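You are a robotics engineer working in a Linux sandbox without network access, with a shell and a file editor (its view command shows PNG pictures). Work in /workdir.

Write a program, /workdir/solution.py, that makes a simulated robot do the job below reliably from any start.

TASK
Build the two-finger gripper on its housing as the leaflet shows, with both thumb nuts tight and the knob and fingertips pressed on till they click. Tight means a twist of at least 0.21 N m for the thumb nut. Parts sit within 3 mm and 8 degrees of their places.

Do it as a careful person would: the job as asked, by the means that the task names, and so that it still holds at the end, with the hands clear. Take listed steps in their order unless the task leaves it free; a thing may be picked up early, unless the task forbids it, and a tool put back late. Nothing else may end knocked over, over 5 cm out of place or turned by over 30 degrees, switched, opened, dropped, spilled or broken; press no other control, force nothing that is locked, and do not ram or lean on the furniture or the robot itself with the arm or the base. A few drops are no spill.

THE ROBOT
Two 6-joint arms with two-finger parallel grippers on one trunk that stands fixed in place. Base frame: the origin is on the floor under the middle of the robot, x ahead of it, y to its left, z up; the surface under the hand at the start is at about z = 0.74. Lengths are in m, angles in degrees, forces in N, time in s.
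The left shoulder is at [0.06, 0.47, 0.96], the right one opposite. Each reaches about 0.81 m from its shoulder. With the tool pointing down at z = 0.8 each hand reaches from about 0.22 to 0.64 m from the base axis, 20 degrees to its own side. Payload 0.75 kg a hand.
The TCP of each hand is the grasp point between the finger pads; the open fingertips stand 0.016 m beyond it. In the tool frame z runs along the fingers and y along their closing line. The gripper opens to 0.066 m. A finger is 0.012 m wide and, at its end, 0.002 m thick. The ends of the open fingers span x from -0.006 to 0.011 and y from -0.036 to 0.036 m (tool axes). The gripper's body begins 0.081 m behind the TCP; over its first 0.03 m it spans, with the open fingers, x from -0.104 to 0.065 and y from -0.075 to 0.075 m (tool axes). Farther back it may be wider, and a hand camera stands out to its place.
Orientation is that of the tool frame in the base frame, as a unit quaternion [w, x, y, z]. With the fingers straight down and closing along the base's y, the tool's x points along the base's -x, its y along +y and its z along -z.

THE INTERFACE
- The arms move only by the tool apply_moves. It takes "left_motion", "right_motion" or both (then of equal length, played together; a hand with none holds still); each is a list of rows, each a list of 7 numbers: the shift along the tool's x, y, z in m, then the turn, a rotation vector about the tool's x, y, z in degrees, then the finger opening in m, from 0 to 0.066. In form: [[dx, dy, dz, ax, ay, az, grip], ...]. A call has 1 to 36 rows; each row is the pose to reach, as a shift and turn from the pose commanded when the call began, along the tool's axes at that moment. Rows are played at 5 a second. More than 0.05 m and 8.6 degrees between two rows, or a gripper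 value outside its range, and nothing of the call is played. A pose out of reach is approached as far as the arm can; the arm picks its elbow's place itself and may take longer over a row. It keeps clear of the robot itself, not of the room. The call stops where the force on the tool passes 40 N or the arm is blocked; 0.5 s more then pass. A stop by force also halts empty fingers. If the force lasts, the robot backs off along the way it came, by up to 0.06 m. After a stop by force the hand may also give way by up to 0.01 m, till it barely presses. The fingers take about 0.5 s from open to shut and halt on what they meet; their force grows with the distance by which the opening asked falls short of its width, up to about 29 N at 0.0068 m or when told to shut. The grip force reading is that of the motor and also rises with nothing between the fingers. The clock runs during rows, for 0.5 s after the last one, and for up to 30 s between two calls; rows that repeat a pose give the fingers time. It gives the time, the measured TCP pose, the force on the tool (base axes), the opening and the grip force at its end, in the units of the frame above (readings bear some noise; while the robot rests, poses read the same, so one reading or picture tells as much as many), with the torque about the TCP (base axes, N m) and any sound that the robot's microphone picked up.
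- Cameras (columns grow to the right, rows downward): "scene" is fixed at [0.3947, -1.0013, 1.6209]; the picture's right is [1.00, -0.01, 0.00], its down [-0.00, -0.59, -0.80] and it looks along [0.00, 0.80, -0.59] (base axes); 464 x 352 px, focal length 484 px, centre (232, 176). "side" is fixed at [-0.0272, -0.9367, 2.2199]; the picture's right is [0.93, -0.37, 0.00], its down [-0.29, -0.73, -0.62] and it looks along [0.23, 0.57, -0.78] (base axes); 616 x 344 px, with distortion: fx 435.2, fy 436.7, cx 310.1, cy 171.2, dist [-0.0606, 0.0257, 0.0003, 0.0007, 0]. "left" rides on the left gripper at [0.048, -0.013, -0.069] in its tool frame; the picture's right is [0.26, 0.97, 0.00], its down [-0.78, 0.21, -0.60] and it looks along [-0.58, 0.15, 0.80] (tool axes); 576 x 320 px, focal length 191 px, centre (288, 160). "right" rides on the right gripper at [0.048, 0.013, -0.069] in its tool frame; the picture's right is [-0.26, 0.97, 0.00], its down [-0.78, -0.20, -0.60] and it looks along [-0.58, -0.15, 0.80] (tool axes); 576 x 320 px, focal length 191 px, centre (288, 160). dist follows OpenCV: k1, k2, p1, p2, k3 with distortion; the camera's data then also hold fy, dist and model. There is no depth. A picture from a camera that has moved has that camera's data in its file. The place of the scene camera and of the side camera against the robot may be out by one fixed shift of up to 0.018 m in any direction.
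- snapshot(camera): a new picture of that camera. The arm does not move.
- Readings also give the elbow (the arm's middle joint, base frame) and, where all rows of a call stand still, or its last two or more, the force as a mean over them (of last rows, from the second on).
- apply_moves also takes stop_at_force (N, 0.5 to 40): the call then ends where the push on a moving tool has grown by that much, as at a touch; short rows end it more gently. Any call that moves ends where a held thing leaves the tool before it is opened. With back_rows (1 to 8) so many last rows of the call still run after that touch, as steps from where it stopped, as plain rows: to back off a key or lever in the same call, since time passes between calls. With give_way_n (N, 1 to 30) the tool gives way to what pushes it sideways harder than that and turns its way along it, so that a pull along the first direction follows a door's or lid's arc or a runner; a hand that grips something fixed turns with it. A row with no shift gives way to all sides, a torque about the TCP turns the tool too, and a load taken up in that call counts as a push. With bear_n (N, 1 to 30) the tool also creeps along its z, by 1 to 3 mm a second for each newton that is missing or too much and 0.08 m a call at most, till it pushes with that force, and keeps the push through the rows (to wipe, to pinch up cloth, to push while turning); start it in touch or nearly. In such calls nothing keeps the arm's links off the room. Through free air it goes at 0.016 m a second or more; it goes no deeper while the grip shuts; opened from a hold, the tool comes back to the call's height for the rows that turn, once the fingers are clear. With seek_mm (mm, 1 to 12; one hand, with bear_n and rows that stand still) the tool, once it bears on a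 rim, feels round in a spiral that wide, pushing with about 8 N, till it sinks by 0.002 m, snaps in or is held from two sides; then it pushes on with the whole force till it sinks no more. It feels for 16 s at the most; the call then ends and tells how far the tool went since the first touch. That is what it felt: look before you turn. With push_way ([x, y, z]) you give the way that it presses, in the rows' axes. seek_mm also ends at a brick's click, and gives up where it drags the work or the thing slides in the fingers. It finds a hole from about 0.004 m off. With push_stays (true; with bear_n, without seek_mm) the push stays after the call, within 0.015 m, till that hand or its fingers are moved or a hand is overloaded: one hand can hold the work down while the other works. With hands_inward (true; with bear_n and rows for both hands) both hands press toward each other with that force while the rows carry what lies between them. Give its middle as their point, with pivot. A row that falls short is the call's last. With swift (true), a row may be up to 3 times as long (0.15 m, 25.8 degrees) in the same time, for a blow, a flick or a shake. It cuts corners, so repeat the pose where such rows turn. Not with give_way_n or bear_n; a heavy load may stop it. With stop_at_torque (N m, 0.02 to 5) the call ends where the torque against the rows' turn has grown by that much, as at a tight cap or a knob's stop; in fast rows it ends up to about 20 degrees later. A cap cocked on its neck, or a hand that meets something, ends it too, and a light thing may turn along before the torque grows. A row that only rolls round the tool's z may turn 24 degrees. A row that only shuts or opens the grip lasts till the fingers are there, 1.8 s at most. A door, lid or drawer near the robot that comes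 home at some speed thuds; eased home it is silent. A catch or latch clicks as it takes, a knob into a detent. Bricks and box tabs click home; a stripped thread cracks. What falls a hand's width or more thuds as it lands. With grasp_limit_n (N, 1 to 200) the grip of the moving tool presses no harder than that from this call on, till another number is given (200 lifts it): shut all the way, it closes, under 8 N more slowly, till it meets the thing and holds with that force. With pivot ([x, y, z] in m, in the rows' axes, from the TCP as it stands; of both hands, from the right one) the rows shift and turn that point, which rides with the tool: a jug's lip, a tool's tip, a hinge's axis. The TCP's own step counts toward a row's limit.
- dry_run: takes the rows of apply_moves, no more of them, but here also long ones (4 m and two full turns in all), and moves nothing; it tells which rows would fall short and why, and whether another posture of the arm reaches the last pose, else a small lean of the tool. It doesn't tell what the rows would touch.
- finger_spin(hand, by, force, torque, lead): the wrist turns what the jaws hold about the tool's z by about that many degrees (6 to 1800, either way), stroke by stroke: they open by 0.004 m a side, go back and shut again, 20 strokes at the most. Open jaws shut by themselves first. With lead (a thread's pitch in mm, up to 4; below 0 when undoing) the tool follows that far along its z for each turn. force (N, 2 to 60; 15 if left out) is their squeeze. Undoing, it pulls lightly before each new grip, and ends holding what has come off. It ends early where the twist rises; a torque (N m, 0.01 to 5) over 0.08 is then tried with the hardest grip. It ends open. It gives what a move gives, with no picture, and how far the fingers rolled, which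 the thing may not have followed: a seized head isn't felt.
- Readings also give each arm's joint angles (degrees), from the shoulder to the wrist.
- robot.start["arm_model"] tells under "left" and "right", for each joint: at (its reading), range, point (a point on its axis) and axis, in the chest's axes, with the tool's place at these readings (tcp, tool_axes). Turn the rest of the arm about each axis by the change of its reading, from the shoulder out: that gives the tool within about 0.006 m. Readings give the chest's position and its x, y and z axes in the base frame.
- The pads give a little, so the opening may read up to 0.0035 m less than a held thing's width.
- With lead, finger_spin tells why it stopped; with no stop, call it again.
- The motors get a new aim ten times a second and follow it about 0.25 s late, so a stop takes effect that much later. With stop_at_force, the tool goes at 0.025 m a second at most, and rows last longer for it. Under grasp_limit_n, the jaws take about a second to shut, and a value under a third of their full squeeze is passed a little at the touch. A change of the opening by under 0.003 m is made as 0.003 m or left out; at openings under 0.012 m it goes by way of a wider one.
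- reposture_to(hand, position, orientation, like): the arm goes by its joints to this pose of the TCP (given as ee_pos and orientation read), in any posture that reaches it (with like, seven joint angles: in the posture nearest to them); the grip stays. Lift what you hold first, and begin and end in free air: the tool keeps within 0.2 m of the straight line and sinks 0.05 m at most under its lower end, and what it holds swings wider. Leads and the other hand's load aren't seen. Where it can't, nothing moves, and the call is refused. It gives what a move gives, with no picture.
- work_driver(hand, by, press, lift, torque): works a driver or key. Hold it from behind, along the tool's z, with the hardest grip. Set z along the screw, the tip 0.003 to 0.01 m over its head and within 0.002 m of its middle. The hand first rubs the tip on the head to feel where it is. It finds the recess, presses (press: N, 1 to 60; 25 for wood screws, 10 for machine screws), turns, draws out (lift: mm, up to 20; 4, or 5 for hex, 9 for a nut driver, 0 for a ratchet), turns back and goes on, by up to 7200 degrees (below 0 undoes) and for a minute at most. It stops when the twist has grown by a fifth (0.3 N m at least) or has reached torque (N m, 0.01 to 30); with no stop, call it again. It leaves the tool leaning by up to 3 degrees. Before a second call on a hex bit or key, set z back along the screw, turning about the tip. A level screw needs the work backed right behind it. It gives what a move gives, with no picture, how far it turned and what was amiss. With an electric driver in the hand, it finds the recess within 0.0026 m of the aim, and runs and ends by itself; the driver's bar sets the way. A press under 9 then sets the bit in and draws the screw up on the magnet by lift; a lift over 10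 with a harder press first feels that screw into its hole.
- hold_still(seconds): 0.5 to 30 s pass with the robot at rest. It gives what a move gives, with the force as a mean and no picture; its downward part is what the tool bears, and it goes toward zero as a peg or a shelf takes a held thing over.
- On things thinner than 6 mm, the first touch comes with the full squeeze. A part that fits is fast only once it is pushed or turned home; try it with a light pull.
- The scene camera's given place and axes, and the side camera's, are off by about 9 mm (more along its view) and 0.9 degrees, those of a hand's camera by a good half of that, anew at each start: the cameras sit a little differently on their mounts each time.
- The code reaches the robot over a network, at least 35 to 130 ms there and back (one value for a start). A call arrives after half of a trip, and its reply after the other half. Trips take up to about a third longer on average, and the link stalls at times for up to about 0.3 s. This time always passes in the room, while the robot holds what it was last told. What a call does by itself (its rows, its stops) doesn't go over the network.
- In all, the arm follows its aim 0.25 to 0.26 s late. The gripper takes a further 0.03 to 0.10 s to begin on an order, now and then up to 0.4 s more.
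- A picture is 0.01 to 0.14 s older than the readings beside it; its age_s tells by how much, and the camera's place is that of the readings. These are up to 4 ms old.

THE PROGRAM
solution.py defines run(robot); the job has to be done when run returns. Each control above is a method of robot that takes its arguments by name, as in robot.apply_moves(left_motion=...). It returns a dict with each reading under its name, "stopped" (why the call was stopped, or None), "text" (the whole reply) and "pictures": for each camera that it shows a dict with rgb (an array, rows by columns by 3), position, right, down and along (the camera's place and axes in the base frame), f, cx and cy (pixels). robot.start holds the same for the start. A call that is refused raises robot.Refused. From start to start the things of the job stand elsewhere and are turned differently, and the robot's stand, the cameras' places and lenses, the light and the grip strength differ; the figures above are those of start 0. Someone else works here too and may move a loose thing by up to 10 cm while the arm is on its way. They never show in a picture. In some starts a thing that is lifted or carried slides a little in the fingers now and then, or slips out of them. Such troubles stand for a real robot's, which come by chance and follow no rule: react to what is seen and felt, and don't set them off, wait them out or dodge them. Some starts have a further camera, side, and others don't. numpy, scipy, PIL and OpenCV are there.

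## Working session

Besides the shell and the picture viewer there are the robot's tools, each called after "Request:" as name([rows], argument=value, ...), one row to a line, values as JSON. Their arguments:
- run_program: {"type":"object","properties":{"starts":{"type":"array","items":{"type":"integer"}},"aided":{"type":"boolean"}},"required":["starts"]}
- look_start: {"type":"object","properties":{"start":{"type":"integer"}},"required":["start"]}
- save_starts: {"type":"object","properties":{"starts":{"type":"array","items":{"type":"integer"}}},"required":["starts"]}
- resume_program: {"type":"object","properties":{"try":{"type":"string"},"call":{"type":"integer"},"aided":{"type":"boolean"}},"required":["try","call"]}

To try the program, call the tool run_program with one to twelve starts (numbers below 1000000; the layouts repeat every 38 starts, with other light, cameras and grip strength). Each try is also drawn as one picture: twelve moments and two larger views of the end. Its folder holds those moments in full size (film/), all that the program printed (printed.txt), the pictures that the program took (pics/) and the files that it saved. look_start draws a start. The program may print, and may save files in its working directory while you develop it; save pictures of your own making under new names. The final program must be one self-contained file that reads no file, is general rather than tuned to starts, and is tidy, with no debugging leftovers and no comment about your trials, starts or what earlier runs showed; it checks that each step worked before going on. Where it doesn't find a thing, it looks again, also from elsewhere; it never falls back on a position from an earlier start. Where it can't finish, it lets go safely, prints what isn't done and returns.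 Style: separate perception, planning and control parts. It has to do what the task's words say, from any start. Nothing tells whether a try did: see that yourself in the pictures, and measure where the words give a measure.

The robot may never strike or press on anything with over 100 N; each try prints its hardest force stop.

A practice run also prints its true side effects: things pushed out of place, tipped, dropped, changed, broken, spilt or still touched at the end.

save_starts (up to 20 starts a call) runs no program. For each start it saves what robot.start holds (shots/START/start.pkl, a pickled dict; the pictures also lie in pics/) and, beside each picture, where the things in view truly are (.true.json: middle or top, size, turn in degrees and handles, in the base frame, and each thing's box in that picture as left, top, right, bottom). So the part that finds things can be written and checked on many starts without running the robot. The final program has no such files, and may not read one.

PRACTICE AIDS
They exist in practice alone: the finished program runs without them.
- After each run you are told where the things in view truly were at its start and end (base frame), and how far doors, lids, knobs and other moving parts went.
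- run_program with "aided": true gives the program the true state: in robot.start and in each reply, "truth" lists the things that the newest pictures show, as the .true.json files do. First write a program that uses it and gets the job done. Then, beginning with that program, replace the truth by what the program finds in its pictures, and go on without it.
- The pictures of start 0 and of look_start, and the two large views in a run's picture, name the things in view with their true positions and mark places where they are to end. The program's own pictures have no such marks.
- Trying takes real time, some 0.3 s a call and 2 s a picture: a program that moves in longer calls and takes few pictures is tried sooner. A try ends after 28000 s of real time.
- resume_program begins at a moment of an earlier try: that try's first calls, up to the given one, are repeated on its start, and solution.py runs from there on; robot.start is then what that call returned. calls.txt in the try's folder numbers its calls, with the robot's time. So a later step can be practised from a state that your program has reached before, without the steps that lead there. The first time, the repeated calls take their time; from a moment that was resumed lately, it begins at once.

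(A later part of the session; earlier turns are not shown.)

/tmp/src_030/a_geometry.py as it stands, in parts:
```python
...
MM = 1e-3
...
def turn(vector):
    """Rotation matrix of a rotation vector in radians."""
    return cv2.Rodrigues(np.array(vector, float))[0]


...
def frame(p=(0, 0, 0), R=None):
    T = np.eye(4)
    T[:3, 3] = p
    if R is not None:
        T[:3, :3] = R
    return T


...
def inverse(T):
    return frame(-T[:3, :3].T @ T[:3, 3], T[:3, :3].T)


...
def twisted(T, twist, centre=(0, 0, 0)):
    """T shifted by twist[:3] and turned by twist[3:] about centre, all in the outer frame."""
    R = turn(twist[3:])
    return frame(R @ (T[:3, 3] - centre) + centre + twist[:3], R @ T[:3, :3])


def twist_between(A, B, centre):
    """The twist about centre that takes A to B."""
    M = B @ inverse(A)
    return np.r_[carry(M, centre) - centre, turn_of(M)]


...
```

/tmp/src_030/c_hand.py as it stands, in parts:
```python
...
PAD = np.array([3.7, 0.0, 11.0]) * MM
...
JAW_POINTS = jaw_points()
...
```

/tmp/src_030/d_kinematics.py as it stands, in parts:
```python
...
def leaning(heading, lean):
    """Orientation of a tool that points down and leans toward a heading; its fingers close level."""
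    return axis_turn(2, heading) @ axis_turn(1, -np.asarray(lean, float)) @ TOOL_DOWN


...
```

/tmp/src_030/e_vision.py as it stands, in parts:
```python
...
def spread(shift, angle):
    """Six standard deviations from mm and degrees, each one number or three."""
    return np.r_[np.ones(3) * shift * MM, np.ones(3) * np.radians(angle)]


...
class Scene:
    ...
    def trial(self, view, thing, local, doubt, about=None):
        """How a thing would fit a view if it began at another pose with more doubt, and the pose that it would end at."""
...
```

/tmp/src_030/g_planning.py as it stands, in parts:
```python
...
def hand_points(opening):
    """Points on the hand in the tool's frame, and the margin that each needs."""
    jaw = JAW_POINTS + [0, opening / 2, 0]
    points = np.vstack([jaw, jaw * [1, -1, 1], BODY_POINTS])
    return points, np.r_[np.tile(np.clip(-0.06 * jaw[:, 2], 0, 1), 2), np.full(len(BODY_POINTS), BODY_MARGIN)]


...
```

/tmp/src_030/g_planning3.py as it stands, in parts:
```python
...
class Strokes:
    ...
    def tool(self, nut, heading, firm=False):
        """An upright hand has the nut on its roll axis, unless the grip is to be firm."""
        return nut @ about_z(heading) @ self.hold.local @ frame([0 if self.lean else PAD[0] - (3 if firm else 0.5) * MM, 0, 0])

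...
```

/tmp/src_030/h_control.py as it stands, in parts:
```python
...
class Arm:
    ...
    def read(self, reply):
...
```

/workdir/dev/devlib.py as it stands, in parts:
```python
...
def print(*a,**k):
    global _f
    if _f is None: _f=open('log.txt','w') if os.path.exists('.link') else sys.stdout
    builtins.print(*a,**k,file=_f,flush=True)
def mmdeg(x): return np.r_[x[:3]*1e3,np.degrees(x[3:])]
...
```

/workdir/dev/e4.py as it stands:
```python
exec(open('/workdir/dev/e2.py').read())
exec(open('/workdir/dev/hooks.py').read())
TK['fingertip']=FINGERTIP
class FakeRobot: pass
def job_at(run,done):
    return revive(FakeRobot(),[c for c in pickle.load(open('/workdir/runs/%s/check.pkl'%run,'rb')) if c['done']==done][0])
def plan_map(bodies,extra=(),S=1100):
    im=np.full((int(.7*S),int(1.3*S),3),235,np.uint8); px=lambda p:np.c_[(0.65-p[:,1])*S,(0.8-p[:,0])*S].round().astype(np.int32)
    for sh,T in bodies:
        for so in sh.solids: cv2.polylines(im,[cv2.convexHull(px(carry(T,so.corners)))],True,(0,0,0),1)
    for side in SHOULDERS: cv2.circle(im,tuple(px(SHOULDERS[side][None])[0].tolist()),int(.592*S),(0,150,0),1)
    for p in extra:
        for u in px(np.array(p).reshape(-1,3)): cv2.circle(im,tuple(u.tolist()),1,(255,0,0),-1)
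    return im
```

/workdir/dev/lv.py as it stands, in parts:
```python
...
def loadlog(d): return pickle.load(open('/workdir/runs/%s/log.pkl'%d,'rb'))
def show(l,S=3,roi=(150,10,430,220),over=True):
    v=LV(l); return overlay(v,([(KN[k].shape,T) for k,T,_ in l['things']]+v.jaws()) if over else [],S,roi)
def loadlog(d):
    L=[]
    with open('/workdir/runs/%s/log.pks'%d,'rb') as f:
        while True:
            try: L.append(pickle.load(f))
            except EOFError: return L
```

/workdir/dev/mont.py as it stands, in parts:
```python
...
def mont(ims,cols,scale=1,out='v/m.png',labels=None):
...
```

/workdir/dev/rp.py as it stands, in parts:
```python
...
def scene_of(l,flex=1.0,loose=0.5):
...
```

```bash
cd /workdir; cat dev/rp.py; cat dev/t_slide.py | head -30
```

```text
exec(open('/workdir/dev/e4.py').read())
class FA(Arm):
    def __init__(s,l):
        s.side=l['side']; s.q=l['q']; s.offsets=np.zeros(6); s.flex=np.zeros(6); s.read_pose=l['tool']; s.mount=inverse(l['tool'])@l['T']; s.opening=l['g']
def scene_of(l,flex=1.0,loose=0.5):
    arm=FA(l); sc=Scene([arm]); sc.P=np.diag(np.r_[np.radians(np.full(6,.05)),Scene.JOINT_FLEX*flex,spread(.15,.05)]**2); H=None
    for k,T,h in l['things']:
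        t=sc.add(KN[k])
        if h: sc.put(t,arm,inverse(l['tool'])@T,spread([.3,.2,.3],.5))
        elif k=='housing': H=t; sc.put(t,None,T,spread([.3,.3,.05],[.02,.02,.1]))
        elif T[2,3]>TABLE+.026 and k!='washer' or T[2,3]>TABLE+.05: sc.put(t,H,inverse(H.pose())@T,spread(.2,.3))
        else: sc.put(t,None,T,spread([loose,loose,.05],[.02,.02,loose]))
    return sc,View(dict(l['pic'],rgb=cv2.imdecode(l['jpg'],1)),arm)
exec(open('/workdir/dev/rp.py').read())
from collections import defaultdict
rng=np.random.default_rng(0); R=defaultdict(list); N=[]; note=lambda *a:N.append(a[0])
for s in range(6):
    L=loadlog('026_start%d'%s); ref=None
    for i,l in enumerate(L):
        h=[(k,T) for k,T,h in l['things'] if h]
        if not h: ref=None; continue
        if not l['tag'].startswith(('take','confirm/fit')) or s==5 and i>107: continue
        if ref is None: ref=inverse(l['tool'])@h[0][1]; n=0
        n+=1
        if n>2: continue
        sc,v=scene_of(l); t=[t for t in sc.things if isinstance(t.parent,Arm)][0]; t.local=ref; st=sc.state(); down=-v.tool[2,:3]*[1,0,1]
        row=[]
        for d,sw in ((0,0),(rng.uniform(1.5,4),0),(rng.uniform(-2,6),rng.uniform(5,20)*rng.choice([-1,1]))):
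            sc.restore(st); t.local=twisted(ref,np.r_[-d*MM*down,0,np.radians(sw),0],PAD); N.clear(); t0=time.time(); sc.track(v,t); q=sc.observe(v,[t])[t].quality
            if N and not d: print(s,i,t.kind.name,N)
            e=twist_between(ref,t.local,ref[:3,3]); row+=[bool(N),q,np.linalg.norm(e[:3]-down*(e[:3]@down))*1e3,abs(e[:3]@down)*1e3,time.time()-t0]
        R[t.kind.name].append(row)
for k,r in R.items():
    r=np.array(r); print('%-13s %2d'%(k,len(r)),' | '.join('n%2d q%.2f lat %.1f %.1f z %.1f %.1f t%.1f'%(r[:,j].sum(),r[:,j+1].min(),np.median(r[:,j+2]),r[:,j+2].max(),np.median(r[:,j+3]),r[:,j+3].max(),r[:,j+4].mean()) for j in (0,5,10)))
```

```bash
cd /workdir; cat > /tmp/q.py <<'E'
exec(open('/workdir/dev/rp.py').read())
note=builtins.print
L=loadlog('030_start18'); ref=[inverse(L[112]['tool'])@T for k,T,h in L[112]['things'] if h][0]
l=L[113]; sc,v=scene_of(l); t=[t for t in sc.things if isinstance(t.parent,Arm)][0]; t.local=ref
down=-v.tool[2,:3]*[1,0,1]; pads=frame(PAD, turn([0, np.arctan2(down[0], down[2]), 0])); swinging=spread([1, 0.1, 2.5], [0.7, 6, 0.7])
res=[]
for d in (0,5,-5,-10):
  for s in (0,14,-14,28,-28,42,-42):
    fit,slid=sc.trial(v,t,twisted(ref,np.r_[d*MM*down,0,np.radians(s),0],PAD),swinging,pads)
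    res.append((round(fit.quality,2),round(fit.seen),d,s,mmdeg(twist_between(ref,slid,PAD)),slid))
res.sort(key=lambda r:-r[0])
for r in res[:6]: print(r[:5])
ims=[show(l,4,(235,90,345,190),True)]
l2=dict(l,things=[(k,l['tool']@res[0][5] if h else T,h) for k,T,h in l['things']]); ims.append(show(l2,4,(235,90,345,190),True)); ims.append(show(l2,4,(235,90,345,190),False))
mont(ims,3)
E
python3 /tmp/q.py
```

```text
(np.float64(0.78), 47, -10, 28, array([-4.06,  0.21, -7.52,  0.31, 39.23, -0.08]))
(np.float64(0.75), 22, 5, -14, array([  2.18,  -0.02,   5.92,   0.01, -12.85,  -0.01]))
(np.float64(0.74), 20, 5, 0, array([ 2.85, -0.03,  7.79, -0.01, -1.78, -0.  ]))
(np.float64(0.74), 34, -10, 42, array([-3.18,  0.25, -8.13,  0.27, 41.97,  0.03]))
(np.float64(0.72), 33, -5, 42, array([-3.33,  0.17, -7.29,  0.08, 43.44,  0.02]))
(np.float64(0.66), 24, 0, 28, array([ 1.29,  0.  ,  1.63, -0.03, 20.79,  0.01]))
```

```bash
cd /workdir; for s in 12 16 24; do echo == $s; grep -B3 -A4 "left the tool" runs/030_start$s/log.txt | cut -c1-210; done; grep -h "heard" runs/030_start*/log.txt | grep -o "heard: [a-z ]*" | sort | uniq -c
```

```text
== 12
  closed 31.0 33.0 [-0.38  0.01 -0.34 -0.15  0.15  0.22]
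  see #46 [0.03 0.1  0.47] motor 0.73
  in hand [ 0.   -0.25  0.04 -0.24 -0.58 -0.04]
    [call 144] stopped in row 19 (right hand): the held thing left the tool
travel stopped stopped in row 19 (right hand): the held thing left the tool [1.6 1.1 3.5] 0.0
SETBACK the motor slipped out of the fingers
  find motor 78 e0.54 c0.84 [ 500.04 -407.08]
INSTALL motor right lean 0 cant 0 0 w 0.032 cost 0.5 t 220
  see #51 [-0.66 -0.25  0.06] 
--
  see #108 [-0.9  -0.55  0.61] housing 0.83
  see #109 [-0.21 -0.17  0.29] housing 0.82
  closed 13.3 32.6 [ 0.69  0.32  0.28  0.18 -0.13  0.01]
    [call 454] stopped in row 4 (right hand): the held thing left the tool
SETBACK the rack slipped out of the fingers
  find rack 75 e0.48 c0.90 [ 337.56 -429.32]
INSTALL rack right lean 0 cant 0 0 w 0.014 cost 0.6 t 593
  see #114 [-0.51 -0.22 -0.05] housing 0.82
== 16
  closed 30.8 24.9 [-0.15  0.3   0.75 -0.02  0.33  0.1 ]
  see #46 [ 0.21 -0.03  0.1 ] motor 0.76
  in hand [ 0.4   0.18 -0.21  0.   -0.4  -0.02]
    [call 151] stopped in row 8 (left hand): the held thing left the tool
travel stopped stopped in row 8 (left hand): the held thing left the tool [-5.   1.7 -1.3] 0.0
SETBACK the motor slipped out of the fingers
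  find motor 59 e0.58 c0.83 [557.63 284.97]
INSTALL motor left lean 8 cant 0 0 w 0.032 cost 2.1 t 207
  see #51 [ 0.13 -0.03 -0.82] dowel pi 0.29
--
  see #69 [-0.23  0.24 -0.38] housing 0.74
  see #70 [-0.36  0.04 -0.34] housing 0.77
  closed 55.6 24.4 [ 0.36  0.23  0.44 -0.25 -0.21  0.45]
    [call 270] stopped in row 4 (left hand): the held thing left the tool
SETBACK the rack guide slipped out of the fingers
  find rack guide 216 e0.74 c0.98 [396.97 206.28]
INSTALL rack guide left lean 15 cant 0 0 w 0.056 cost 2.9 t 347
  see #75 [-0.21 -0.27  0.32] housing 0.73
== 24
  closed 30.8 32.7 [-0.68  0.72 -0.48  0.21  0.   -0.07]
  see #68 [-0.1   0.03 -0.08] motor 0.70
  in hand [-0.11 -0.03  0.06 -0.05 -0.17  0.  ]
    [call 241] stopped in row 4 (right hand): the held thing left the tool
travel stopped stopped in row 4 (right hand): the held thing left the tool [-3.8  0.  -0.7] 0.0
SETBACK the motor slipped out of the fingers
  find motor 83 e0.54 c0.86 [ 523.43 -427.23]
INSTALL motor right lean 8 cant 0 0 w 0.032 cost 1.0 t 331
  see #73 [-0.14 -0.4   0.07] 
     56 heard: snap
      6 heard: snap stopped in row 
```

```bash
cd /workdir; cat src/c_hand.py src/d_kinematics.py | grep -v '^$' | grep -v '^#' ; sed -n '/^class Solid/,$p' src/b_shapes.py | grep -v '^$'; cat > /tmp/q.py <<'E'
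exec(open('/workdir/dev/e4.py').read())
pts,m=hand_points(0.03); nj=2*len(JAW_POINTS)
for lean in (-50,-43,-36,-29,-22,0,43,50,55,60,65,70):
    z=(pts-PAD)@leaning(0,lean)[2]
    print(lean,'jaw %.1f body %.1f'%((z-m)[:nj].min()*1e3,z[nj:].min()*1e3))
E
python3 /tmp/q.py
```

```text
JAW_TIP = 16.0
PAD = np.array([3.7, 0.0, 11.0]) * MM
JAW_WEDGE = ((-30, -17.6, 18.0, 4.6, 22.0), (JAW_TIP, -1.1, 8.6, 0.0, 2.0))
JAW_ROOT = ((-80, -23, 16, 6, 29), (-53, -23, 23.8, 6, 31), (-46.5, -23, 25.5, 6, 31), (-40, -22, 23.5, 6, 31), (-33, -19, 15, 5.5, 29))
HAND_BOXES = ((-24, 24, -76, 76, -112, -79), (-105, -50, -24, 24, -135, -79), (24, 66, -28, 28, -110, -62),
              (-26, 26, -60, 60, -80, -56), (-36, 36, -40, 40, -235, -112))
def jaw_shape(way):
    """A finger as pictures show it; only the long straight edges of its tapering end are searched for."""
    def loft(sections):
        return Solid("black", *[rect(x1 - x0, y1 - y0, z, (x0 + x1) / 2, way * (y0 + y1) / 2) for z, x0, x1, y0, y1 in sections])
    def marked(x, y, z):
        inner = way * y < (JAW_TIP - z) * 0.1 + 0.3
        return (z > -16) & np.where(x > 8, ~inner, inner)
    return Shape(loft(JAW_WEDGE), loft(JAW_ROOT), marked=marked)
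JAW, OTHER_JAW = jaw_shape(1), jaw_shape(-1)
def box_points(x0, x1, y0, y1, z0, z1, spacing):
    axes = [np.linspace(a, b, int(np.ceil((b - a) / spacing)) + 1) for a, b in ((x0, x1), (y0, y1), (z0, z1))]
    grid = np.stack(np.meshgrid(*axes), -1).reshape(-1, 3)
    return grid[((grid == grid.min(0)) | (grid == grid.max(0))).any(1)]
def jaw_points():
    points, table = [], np.array(JAW_ROOT + JAW_WEDGE, float)
    for z in np.r_[np.arange(JAW_TIP, -20, -4), np.arange(-22, -59, -6)]:
        x0, x1, y0, y1 = (np.interp(z, table[:, 0], table[:, k]) for k in range(1, 5))
        points.append(box_points(x0, x1, y0, y1, z, z, 4 if z > -20 else 7))
    return np.vstack(points) * MM
JAW_POINTS = jaw_points()
BODY_POINTS = np.vstack([box_points(*box, 14) for box in HAND_BOXES]) * MM
TABLE = 0.74
SHOULDERS = {"left": np.array([0.06, 0.47, 0.96]), "right": np.array([0.06, -0.47, 0.96])}
UPPER_ARM, FOREARM, HAND_LENGTH = np.array([0.06, 0.0, 0.3]), 0.3, 0.1997
JOINT_LOW = np.array([-110.0, -95.0, 11.3, -165.0, 15.0, -170.0])
JOINT_HIGH = np.array([110.0, 67.0, 170.0, 165.0, 122.0, 170.0])
TOOL_DOWN = np.diag([-1.0, 1.0, -1.0])
FULL_OPENING = 0.066
def axis_turn(axis, degrees):
    a = np.radians(degrees)
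    R = np.zeros(np.shape(a) + (3, 3))
    i, j = (axis + 1) % 3, (axis + 2) % 3
    R[..., axis, axis] = 1
    R[..., i, i] = R[..., j, j] = np.cos(a)
    R[..., j, i] = np.sin(a)
    R[..., i, j] = -np.sin(a)
    return R
def chain(side, q):
    """The tool's pose, and a point and the direction of each joint's axis. q may hold many postures."""
    q = np.asarray(q, float)
    R, p = np.eye(3), np.broadcast_to(SHOULDERS[side], q.shape[:-1] + (3,))
    points, axes = [], []
    for k, (axis, link) in enumerate(zip((2, 1, 1, 2, 1, 2), (0 * UP, UPPER_ARM, FOREARM * UP, 0 * UP, 0 * UP, HAND_LENGTH * UP))):
        R = R @ axis_turn(axis, q[..., k])
        points.append(p)
        axes.append(R[..., axis])
        p = p + R @ link
    T = np.zeros(q.shape[:-1] + (4, 4))
    T[..., :3, :3], T[..., :3, 3], T[..., 3, 3] = R, p, 1
    return T, np.stack(points, -2), np.stack(axes, -2)
def forward(side, q):
    return chain(side, q)[0]
def jacobian(side, q, centre):
    """Twist of the tool about centre for each radian of each joint."""
    _, points, axes = chain(side, q)
    return np.hstack([cross(axes, centre - points), axes]).T
def wrist_distance(side, T):
    return np.linalg.norm(T[..., :3, 3] - HAND_LENGTH * T[..., :3, 2] - SHOULDERS[side], axis=-1)
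def backward(side, T):
    """Joint angles for a tool pose, elbow up. Out of reach, the arm stretches toward it."""
    w = T[..., :3, 3] - HAND_LENGTH * T[..., :3, 2] - SHOULDERS[side]
    upper, kink = np.linalg.norm(UPPER_ARM), np.arctan2(UPPER_ARM[0], UPPER_ARM[2])
    bend = np.arccos(np.clip(((w ** 2).sum(-1) - upper ** 2 - FOREARM ** 2) / (2 * upper * FOREARM), -1, 1))
    waist = np.degrees(np.arctan2(w[..., 1], w[..., 0]))
    shoulder = np.degrees(np.arctan2(np.hypot(w[..., 0], w[..., 1]), w[..., 2]) - kink
                          - np.arctan2(FOREARM * np.sin(bend), upper + FOREARM * np.cos(bend)))
    elbow = np.degrees(bend + kink)
    M = np.swapaxes(axis_turn(2, waist) @ axis_turn(1, shoulder + elbow), -1, -2) @ T[..., :3, :3]
    wrist = np.degrees([np.arctan2(M[..., 1, 2], M[..., 0, 2]), np.arccos(np.clip(M[..., 2, 2], -1, 1)),
                        np.arctan2(M[..., 2, 1], -M[..., 2, 0])])
    return np.stack([waist, shoulder, elbow, *wrist], -1)
def leaning(heading, lean):
    """Orientation of a tool that points down and leans toward a heading; its fingers close level."""
    return axis_turn(2, heading) @ axis_turn(1, -np.asarray(lean, float)) @ TOOL_DOWN
def raised(T, height):
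    return frame(UP * height) @ T
class Solid:
    """A convex body lofted through rings of points from the bottom up, with its colour and its holes."""
    def __init__(self, colour, *rings, holes=()):
        self.colour = colour
        self.rings = np.array(rings, float) * MM
        self.holes = holes
        a, b = self.rings[:-1], self.rings[1:]
        self.sides = unit(cross(np.roll(b, -1, 1) - a, b - np.roll(a, -1, 1)))
        self.caps = [sign * unit(cross(r, np.roll(r, -1, 0)).sum(0))
                     for sign, r in ((-1, self.rings[0]), (1, self.rings[-1]))]
        self.corners = self.rings.reshape(-1, 3)
        self.middle = (self.corners.min(0) + self.corners.max(0)) / 2
        self.radius = np.linalg.norm(self.corners - self.middle, axis=1).max()
        self.normals = np.vstack([self.sides.reshape(-1, 3)] + self.caps)
        self.offsets = (self.corners @ self.normals.T).max(0)
    def moved(self, T):
        return Solid(self.colour, *carry(T, self.rings) / MM, holes=[hole.moved(T) for hole in self.holes])
    def edges(self, hollow=False):
        """Both ends of each edge and the outward normals of the faces that meet in it."""
        rings, count = self.rings, self.rings.shape[1]
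        sides = -self.sides if hollow else self.sides
        faces = np.concatenate([np.tile(self.caps[0], (1, count, 1)), sides, np.tile(self.caps[1], (1, count, 1))])
        level = rings, np.roll(rings, -1, 1), faces[:-1], faces[1:]
        rising = rings[:-1], rings[1:], sides, np.roll(sides, 1, 1)
        return [np.vstack([a.reshape(-1, 3), b.reshape(-1, 3)]) for a, b in zip(level, rising)]
    def span(self, origin, ways, grow=0.0):
        """Where the rays origin + t * ways enter and leave the body, and the face that they enter by."""
        rate = ways @ self.normals.T
        rate[np.abs(rate) < 1e-12] = 1e-12
        t = (self.offsets + grow - self.normals @ origin) / rate
        entries = np.where(rate < 0, t, -np.inf)
        return entries.max(1), np.where(rate > 0, t, np.inf).min(1), entries.argmax(1)
class Shape:
    """Several solids as one rigid thing, with sample points along all its edges."""
    def __init__(self, *solids, spacing=1.5, marked=None):
        """marked picks, from the samples' places in mm, those that pictures are to be searched for."""
        self.solids = solids
        groups = [(s.edges(), k) for k, s in enumerate(solids)]
        groups += [(h.edges(hollow=True), k) for k, s in enumerate(solids) for h in s.holes]
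        a, b, n1, n2 = (np.vstack([g[i] for g, _ in groups]) for i in range(4))
        owner = np.concatenate([np.full(len(g[0]), k) for g, k in groups])
        length = np.linalg.norm(b - a, axis=1)
        counts = np.maximum(np.round(length / (spacing * MM)), 1).astype(int)
        edge = np.repeat(np.arange(len(a)), counts)
        along = np.concatenate([(np.arange(n) + 0.5) / n for n in counts])
        self.steps = ((b - a) / counts[:, None])[edge]
        self.points = a[edge] + (b - a)[edge] * along[:, None]
        self.n1, self.n2, self.owner = n1[edge], n2[edge], owner[edge]
        self.crease = (self.n1 * self.n2).sum(1) < np.cos(np.radians(28))
        self.marked = marked(*(self.points / MM).T) if marked else np.ones(len(self.points), bool)
        self.corners = np.vstack([s.corners for s in solids])
        self.low, self.high = self.corners.min(0), self.corners.max(0)
        self.middle = (self.low + self.high) / 2
        self.radius = np.linalg.norm(self.corners - self.middle, axis=1).max()
    def outline(self, eye):
        """Which samples lie on a silhouette or on a crease that faces the eye, and which on a silhouette."""
        rays = self.points - eye
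        front1, front2 = (rays * self.n1).sum(1) < 0, (rays * self.n2).sum(1) < 0
        return (front1 ^ front2) | (self.crease & (front1 | front2)), front1 ^ front2
    def surface(self, eye, count):
        """About count points of the surface, evenly spread as the eye sees it, their colours and the solid angle of each."""
        ahead = unit(self.middle - eye)
        across = unit(cross(ahead, np.eye(3)[np.abs(ahead).argmin()]))
        axes = np.array([across, cross(ahead, across)])
        flat = (self.corners - eye) @ axes.T / np.maximum((self.corners - eye) @ ahead, 0.01)[:, None]
        pitch = np.sqrt(np.ptp(flat, axis=0).prod() / count / 2)
        grid = np.meshgrid(*[np.arange(a + pitch / 2, b, pitch) for a, b in zip(flat.min(0), flat.max(0))])
        ways = ahead + np.stack(grid, -1).reshape(-1, 2) @ axes
        depth, owner = np.full(len(ways), np.inf), np.full(len(ways), -1)
        for k, solid in enumerate(self.solids):
            enter, leave, _ = solid.span(eye, ways)
            hit = (enter < leave) & (enter < depth)
            depth[hit], owner[hit] = enter[hit], k
            for hole in solid.holes:
                first, last, _ = hole.span(eye, ways, 0.15 * MM)
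                owner[hit & (first <= enter) & (last >= enter)] = -1
        return (eye + ways * np.minimum(depth, 9)[:, None])[owner >= 0], [self.solids[k].colour for k in owner[owner >= 0]], pitch ** 2
    def hides(self, eye, points, grow=-0.15 * MM):
        """Which points this shape hides from the eye (both in the shape's frame)."""
        hidden = np.zeros(len(points), bool)
        ways = points - eye
        far = np.linalg.norm(ways, axis=1)
        ways = ways / far[:, None]
        for solid in self.solids:
            offset = solid.middle - eye
            depth, reach = ways @ offset, solid.radius + abs(grow)
            near = np.flatnonzero(~hidden & (offset @ offset - depth ** 2 < reach ** 2) & (depth - reach < far))
            if not len(near):
                continue
            enter, leave, _ = solid.span(eye, ways[near], grow)
            leave = np.minimum(leave, far[near])
            hit = (enter < leave) & (leave > 0)
            near, enter, leave = near[hit], enter[hit], leave[hit]
            solid_there = np.ones(len(near), bool)
            for hole in solid.holes if len(near) else ():
                first, last, _ = hole.span(eye, ways[near], 0.15 * MM)
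                solid_there &= ~((first <= enter) & (last >= leave))
            hidden[near[solid_there]] = True
        return hidden
def cylinder(colour, diameter, z0, z1, x=0.0, y=0.0, top=0.0, foot=0.0, holes=(), sides=32):
    """An upright cylinder whose top and foot may be chamfered."""
    profile = [(diameter - 2 * foot, z0)] * bool(foot) + [(diameter, z0 + foot), (diameter, z1 - top)]
    profile += [(diameter - 2 * top, z1)] * bool(top)
    return Solid(colour, *[disc(d, z, x, y, sides) for d, z in profile], holes=holes)
def block(colour, length, width, z0, z1, x=0.0, y=0.0, top=0.0, corner=0.0, holes=()):
    """An upright box whose corners may be rounded and whose top may be chamfered."""
    profile = [(0, z0), (0, z1 - top)] + [(top, z1)] * bool(top)
    return Solid(colour, *[rect(length - 2 * c, width - 2 * c, z, x, y, max(corner - c, 0.1) if corner else 0)
                           for c, z in profile], holes=holes)
def bore(diameter, z0, z1, x=0.0, y=0.0, lead=0.0):
    return cylinder(None, diameter, z0, z1, x, y, sides=24) if not lead else Solid(
        None, *[disc(d, z, x, y, 24) for d, z in ((diameter, z0), (diameter, z1 - lead), (diameter + 2 * lead, z1))])
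def slot(length, width, z0, z1, x=0.0, y=0.0, lead=0.0):
    return Solid(None, *[rect(length + 2 * c, width + 2 * c, z, x, y)
                         for c, z in [(0, z0), (0, z1 - lead)] + [(lead, z1)] * bool(lead)])
-50 jaw -6.9 body -25.4
-43 jaw -6.9 body -8.3
-36 jaw -6.9 body 8.9
-29 jaw -6.7 body 26.0
-22 jaw -6.4 body 42.7
0 jaw -5.0 body 67.0
43 jaw -7.0 body 10.9
50 jaw -7.0 body -0.8
55 jaw -6.9 body -9.2
60 jaw -6.7 body -17.5
65 jaw -6.6 body -25.6
70 jaw -6.3 body -33.6
```

```bash
cd /workdir; sed -n "/CHECKPOINT 17 /,/CHECKPOINT 18 /p" runs/030_start24/log.txt | cut -c1-220; sed -n "/CHECKPOINT 1 /,/CHECKPOINT 3 /p" runs/030_start24/log.txt | grep -vE "^  see #[0-9]+ \[[^]]*\] *$" | cut -c1-220
```

```text
CHECKPOINT 17 call 1026
INSTALL finger right lean 8 cant 0 0 w 0.02 cost 4.9 t 1332
  see #220 [ 0.23 -0.62  0.08] housing 0.75
  see #221 [-0.05 -0.14 -0.3 ] housing 0.77
  closed 18.9 33.2 [ 0.11  0.49  0.23  0.29  0.04 -0.13]
  SLID 0.26 0.42 [  3.04  -0.04  18.99  -0.16 -13.84  -0.29]
  see #222 [-0.06  0.21  0.18] housing 0.77 finger 0.53
  in hand [  2.6   -0.07  20.44  -0.27 -13.71   0.13]
  SANK 2.1
  see #223 [-0.41  0.74  0.24] housing 0.64 finger 0.52
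  see #224 [-1.07 -0.98 -1.37] housing 0.65 finger 0.53
SETBACK the finger has shifted too far in the fingers
  SLID 0.42 0.57 [ 1.38 -0.02 -3.11 -0.35 15.39  0.12]
  see #225 [2.57 1.08 1.56] housing 0.63 finger 0.62
  lower 1.1/0(-0.7,-0.3)1 -0.0/2(0.5,0.3)5 -0.2/4(2.3,0.6)15r-1
  see #226 [ 0.18 -0.21 -0.15] housing 0.62
INSTALL finger right lean 15 cant 0 0 w 0.02 cost 3.2 t 1367
  see #227 [ 0.02 -0.44  0.11] housing 0.61
  see #228 [ 0.44 -0.27  0.07] housing 0.48
  closed 18.9 33.2 [-0.27  0.03 -0.15  0.64 -0.41  0.29]
  see #229 [-0.24  0.34 -0.15] housing 0.62 finger 0.56
  in hand [ 0.14  0.07 -0.18  0.28  0.54  0.14]
  see #230 [-0.45  1.12 -0.36] housing 0.76 finger 0.67
  see #231 [ 0.13  0.02 -0.77] housing 0.77 finger 0.67
  entry [ 0.19  0.1  -0.44  0.08 -0.16  0.02]
  lower 16.1/-1(-0.4,-0.7)0 13.6/0(0.5,-0.1)-1 9.5/-2(0.3,-0.1)-1 7.1/0(0.5,0.7)-1 4.2/-0(0.4,0.5)-0 2.9/1(0.5,0.7)0 -0.1/1(0.4,0.2)4 -0.2/3(0.5,0.3)3 -0.2/6(0.5,0.6)6r0
  see #232 [ 0.07 -0.15  0.33] housing 0.79 finger 0.71
  DOWN [ 0.48 -0.01  0.19 -0.16 -0.07  0.04]
  see #233  housing 0.77
  SEATED finger [ 0.94  0.07 -0.37] 0.64
CHECKPOINT 18 call 1084
CHECKPOINT 1 call 114
INSTALL capacitor left lean 29 cant 0 0 w 0.016 cost 9.2 t 118
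  closed 14.3 32.8 [-0.41  0.33  0.6  -0.17  0.26  0.13]
  see #43 [0.04 0.11 0.34] capacito 0.82
  in hand [-0.05  0.17  0.18 -0.07 -0.27 -0.02]
  see #44 [ 0.86 -0.12  0.44] housing 0.75 capacito 0.80
  SANK 2.3
  see #45 [-0.08  0.13  0.03] housing 0.65 capacito 0.76
  entry [-0.02 -0.32  1.05 -0.36  0.01 -0.12]
  lower 20.2/2(0.8,-0.8)1 17.9/2(1.0,-0.1)3 17.7/4(1.0,-0.5)7r-3
    [call 138] the left tool went since the first touch: [-0.0017, 0.0019, -0.0103] stopped in row 2 (left hand): it sank and bears again, or is held from two sides
  SEEK [ 3.23 -5.15  8.95 -2.1  -1.69 -0.07] the left tool went since the first touch: [-0.0017, 0.0019, -0.0103] stopped in row 2 (left hand): it sank and bears again, or is held from two sides
  SANK -4.3
  see #46 [-0.08  0.1   0.14] housing 0.68 capacito 0.71
  DOWN [ 2.82 -4.42 13.57 -1.91 -1.72 -0.03]
  SLID 0.60 0.72 [ 0.99  0.09  2.63  0.49 17.56 -0.22]
  see #47 [ 0.13 -0.13  0.14] housing 0.65 capacito 0.78
SETBACK the capacitor has shifted too far in the fingers
  see #48 [-0.84  0.02 -1.1 ] capacito 0.85
  lower 1.0/-0(-0.2,-0.6)2 0.6/2(0.1,-0.5)9 0.3/4(0.6,-0.7)11r-11
MOVE capacitor left lean 0 cant 0 0 w 0.016 cost 0.0 t 222
  closed 14.3 33.5 [ 0.52  0.41 -0.12 -0.25 -0.85 -0.15]
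  see #52 [0.13 0.01 0.07] housing 0.56 capacito 0.79
  in hand [-0.04  0.17  0.07  0.29  0.26 -0.08]
  see #53 [-0.41 -1.62  0.66] housing 0.78 capacito 0.80
  lower 1.5/-0(0.0,-0.1)3 0.1/1(0.0,-0.2)6 -0.0/3(0.3,-0.5)13
  see #54 [-0.22  0.26  0.18] housing 0.75
INSTALL capacitor right lean 8 cant 0 0 w 0.016 cost 1.5 t 174
  closed 14.3 33.5 [-1.02 -2.38 -3.66 -0.13  0.16 -0.01]
  SANK -1.8
  see #57 [-0.19 -0.04  0.08] capacito 0.75
  in hand [-0.4   0.05 -1.73  0.1  -0.3  -0.  ]
  see #58 [0.3  0.17 1.42] housing 0.75 capacito 0.73
  see #59 [ 0.46 -0.27  0.1 ] housing 0.68 capacito 0.66
  entry [ 0.46  0.28  0.26  0.22 -0.07 -0.31]
  lower 18.6/-1(0.2,-0.1)2 16.9/1(-0.9,-0.3)1 15.4/2(-0.2,0.2)2 11.8/1(-0.3,0.1)2 9.7/1(-0.2,0.1)2 8.2/2(-0.2,0.5)2 4.2/1(-0.7,-0.4)2 1.7/1(-0.5,0.2)1 0.5/2(0.0,0.3)9 0.5/4(0.0,0.3)8r-13
  see #60  housing 0.70
  SEATED capacitor [ 0.06  0.01 -1.08] 0.72
CHECKPOINT 2 call 211
MOVE motor right lean 43 cant 0 0 w 0.032 cost 15.8 t 284
  closed 30.8 32.9 [-0.   -0.3   1.47  0.08  0.14 -0.04]
  see #63 [-0.53  0.27 -0.57] motor 0.65
  in hand [-0.44  0.09  0.    0.36  0.73  0.  ]
  see #64 [2.08 0.11 2.17] housing 0.67 motor 0.69
  lower 1.8/1(1.1,-0.5)1 0.7/3(1.4,-0.8)4 0.7/5(2.0,-0.6)5r-4
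  see #65 [-0.09 -0.25 -0.09] housing 0.70
INSTALL motor right lean 8 cant 0 0 w 0.032 cost 1.0 t 307
  closed 30.8 32.7 [-0.68  0.72 -0.48  0.21  0.   -0.07]
  see #68 [-0.1   0.03 -0.08] motor 0.70
  in hand [-0.11 -0.03  0.06 -0.05 -0.17  0.  ]
    [call 241] stopped in row 4 (right hand): the held thing left the tool
travel stopped stopped in row 4 (right hand): the held thing left the tool [-3.8  0.  -0.7] 0.0
SETBACK the motor slipped out of the fingers
  find motor 83 e0.54 c0.86 [ 523.43 -427.23]
INSTALL motor right lean 8 cant 0 0 w 0.032 cost 1.0 t 331
  closed 30.8 32.9 [ 0.03  0.46 -0.3   0.04  0.16  0.13]
  see #75 [-0.02  0.1  -0.01] motor 0.70
  in hand [ 0.27 -0.06  0.01  0.04 -0.33 -0.01]
  see #76 [-0.94  0.82 -2.48] housing 0.74 motor 0.74
  see #77 [ 0.2  -0.38 -0.12] housing 0.59 motor 0.74
  entry [-0.08  0.13  0.69 -0.09  0.03  0.28]
  lower 25.7/1(0.7,0.4)-1 25.3/3(1.1,0.9)4
    [call 271] the right tool went since the first touch: [-0.0007, 0.0006, -0.0173] stopped in row 2 (right hand): it sank and bears again, or is held from two sides
  SEEK [ 1.23  2.1   8.64  0.42 -0.49  0.17] the right tool went since the first touch: [-0.0007, 0.0006, -0.0173] stopped in row 2 (right hand): it sank and bears again, or is held from two side
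  see #78 [ 0.28 -0.25  0.02] housing 0.64 motor 0.66
  DOWN [ 1.48  1.88  8.53  0.22 -0.4   0.18]
  SLID 0.48 0.72 [ 0.52  0.03 -0.69 -0.35  5.61  0.02]
  see #79 [-0.06 -0.13 -0.08] housing 0.59 motor 0.74
  entry [ 0.11  0.1   1.09  0.02 -0.08  0.19]
  lower 25.1/1(0.5,0.2)1 22.3/0(0.6,-0.1)-0 19.9/0(0.9,0.0)1 16.8/-0(0.4,-0.4)-1 .. 11.7/2(0.8,0.4)1 8.9/2(0.5,-0.2)0 7.0/3(0.5,0.3)1 3.7/2(0.7,0.5)2 0.5/1(0.0,-0.3)0 0.1/3(0.4,0.1)2 -0.2/5(0.8,0.2)9r-2
  see #80  housing 0.69
  SEATED motor [0.24 0.09 0.96] 0.75
CHECKPOINT 3 call 295
```

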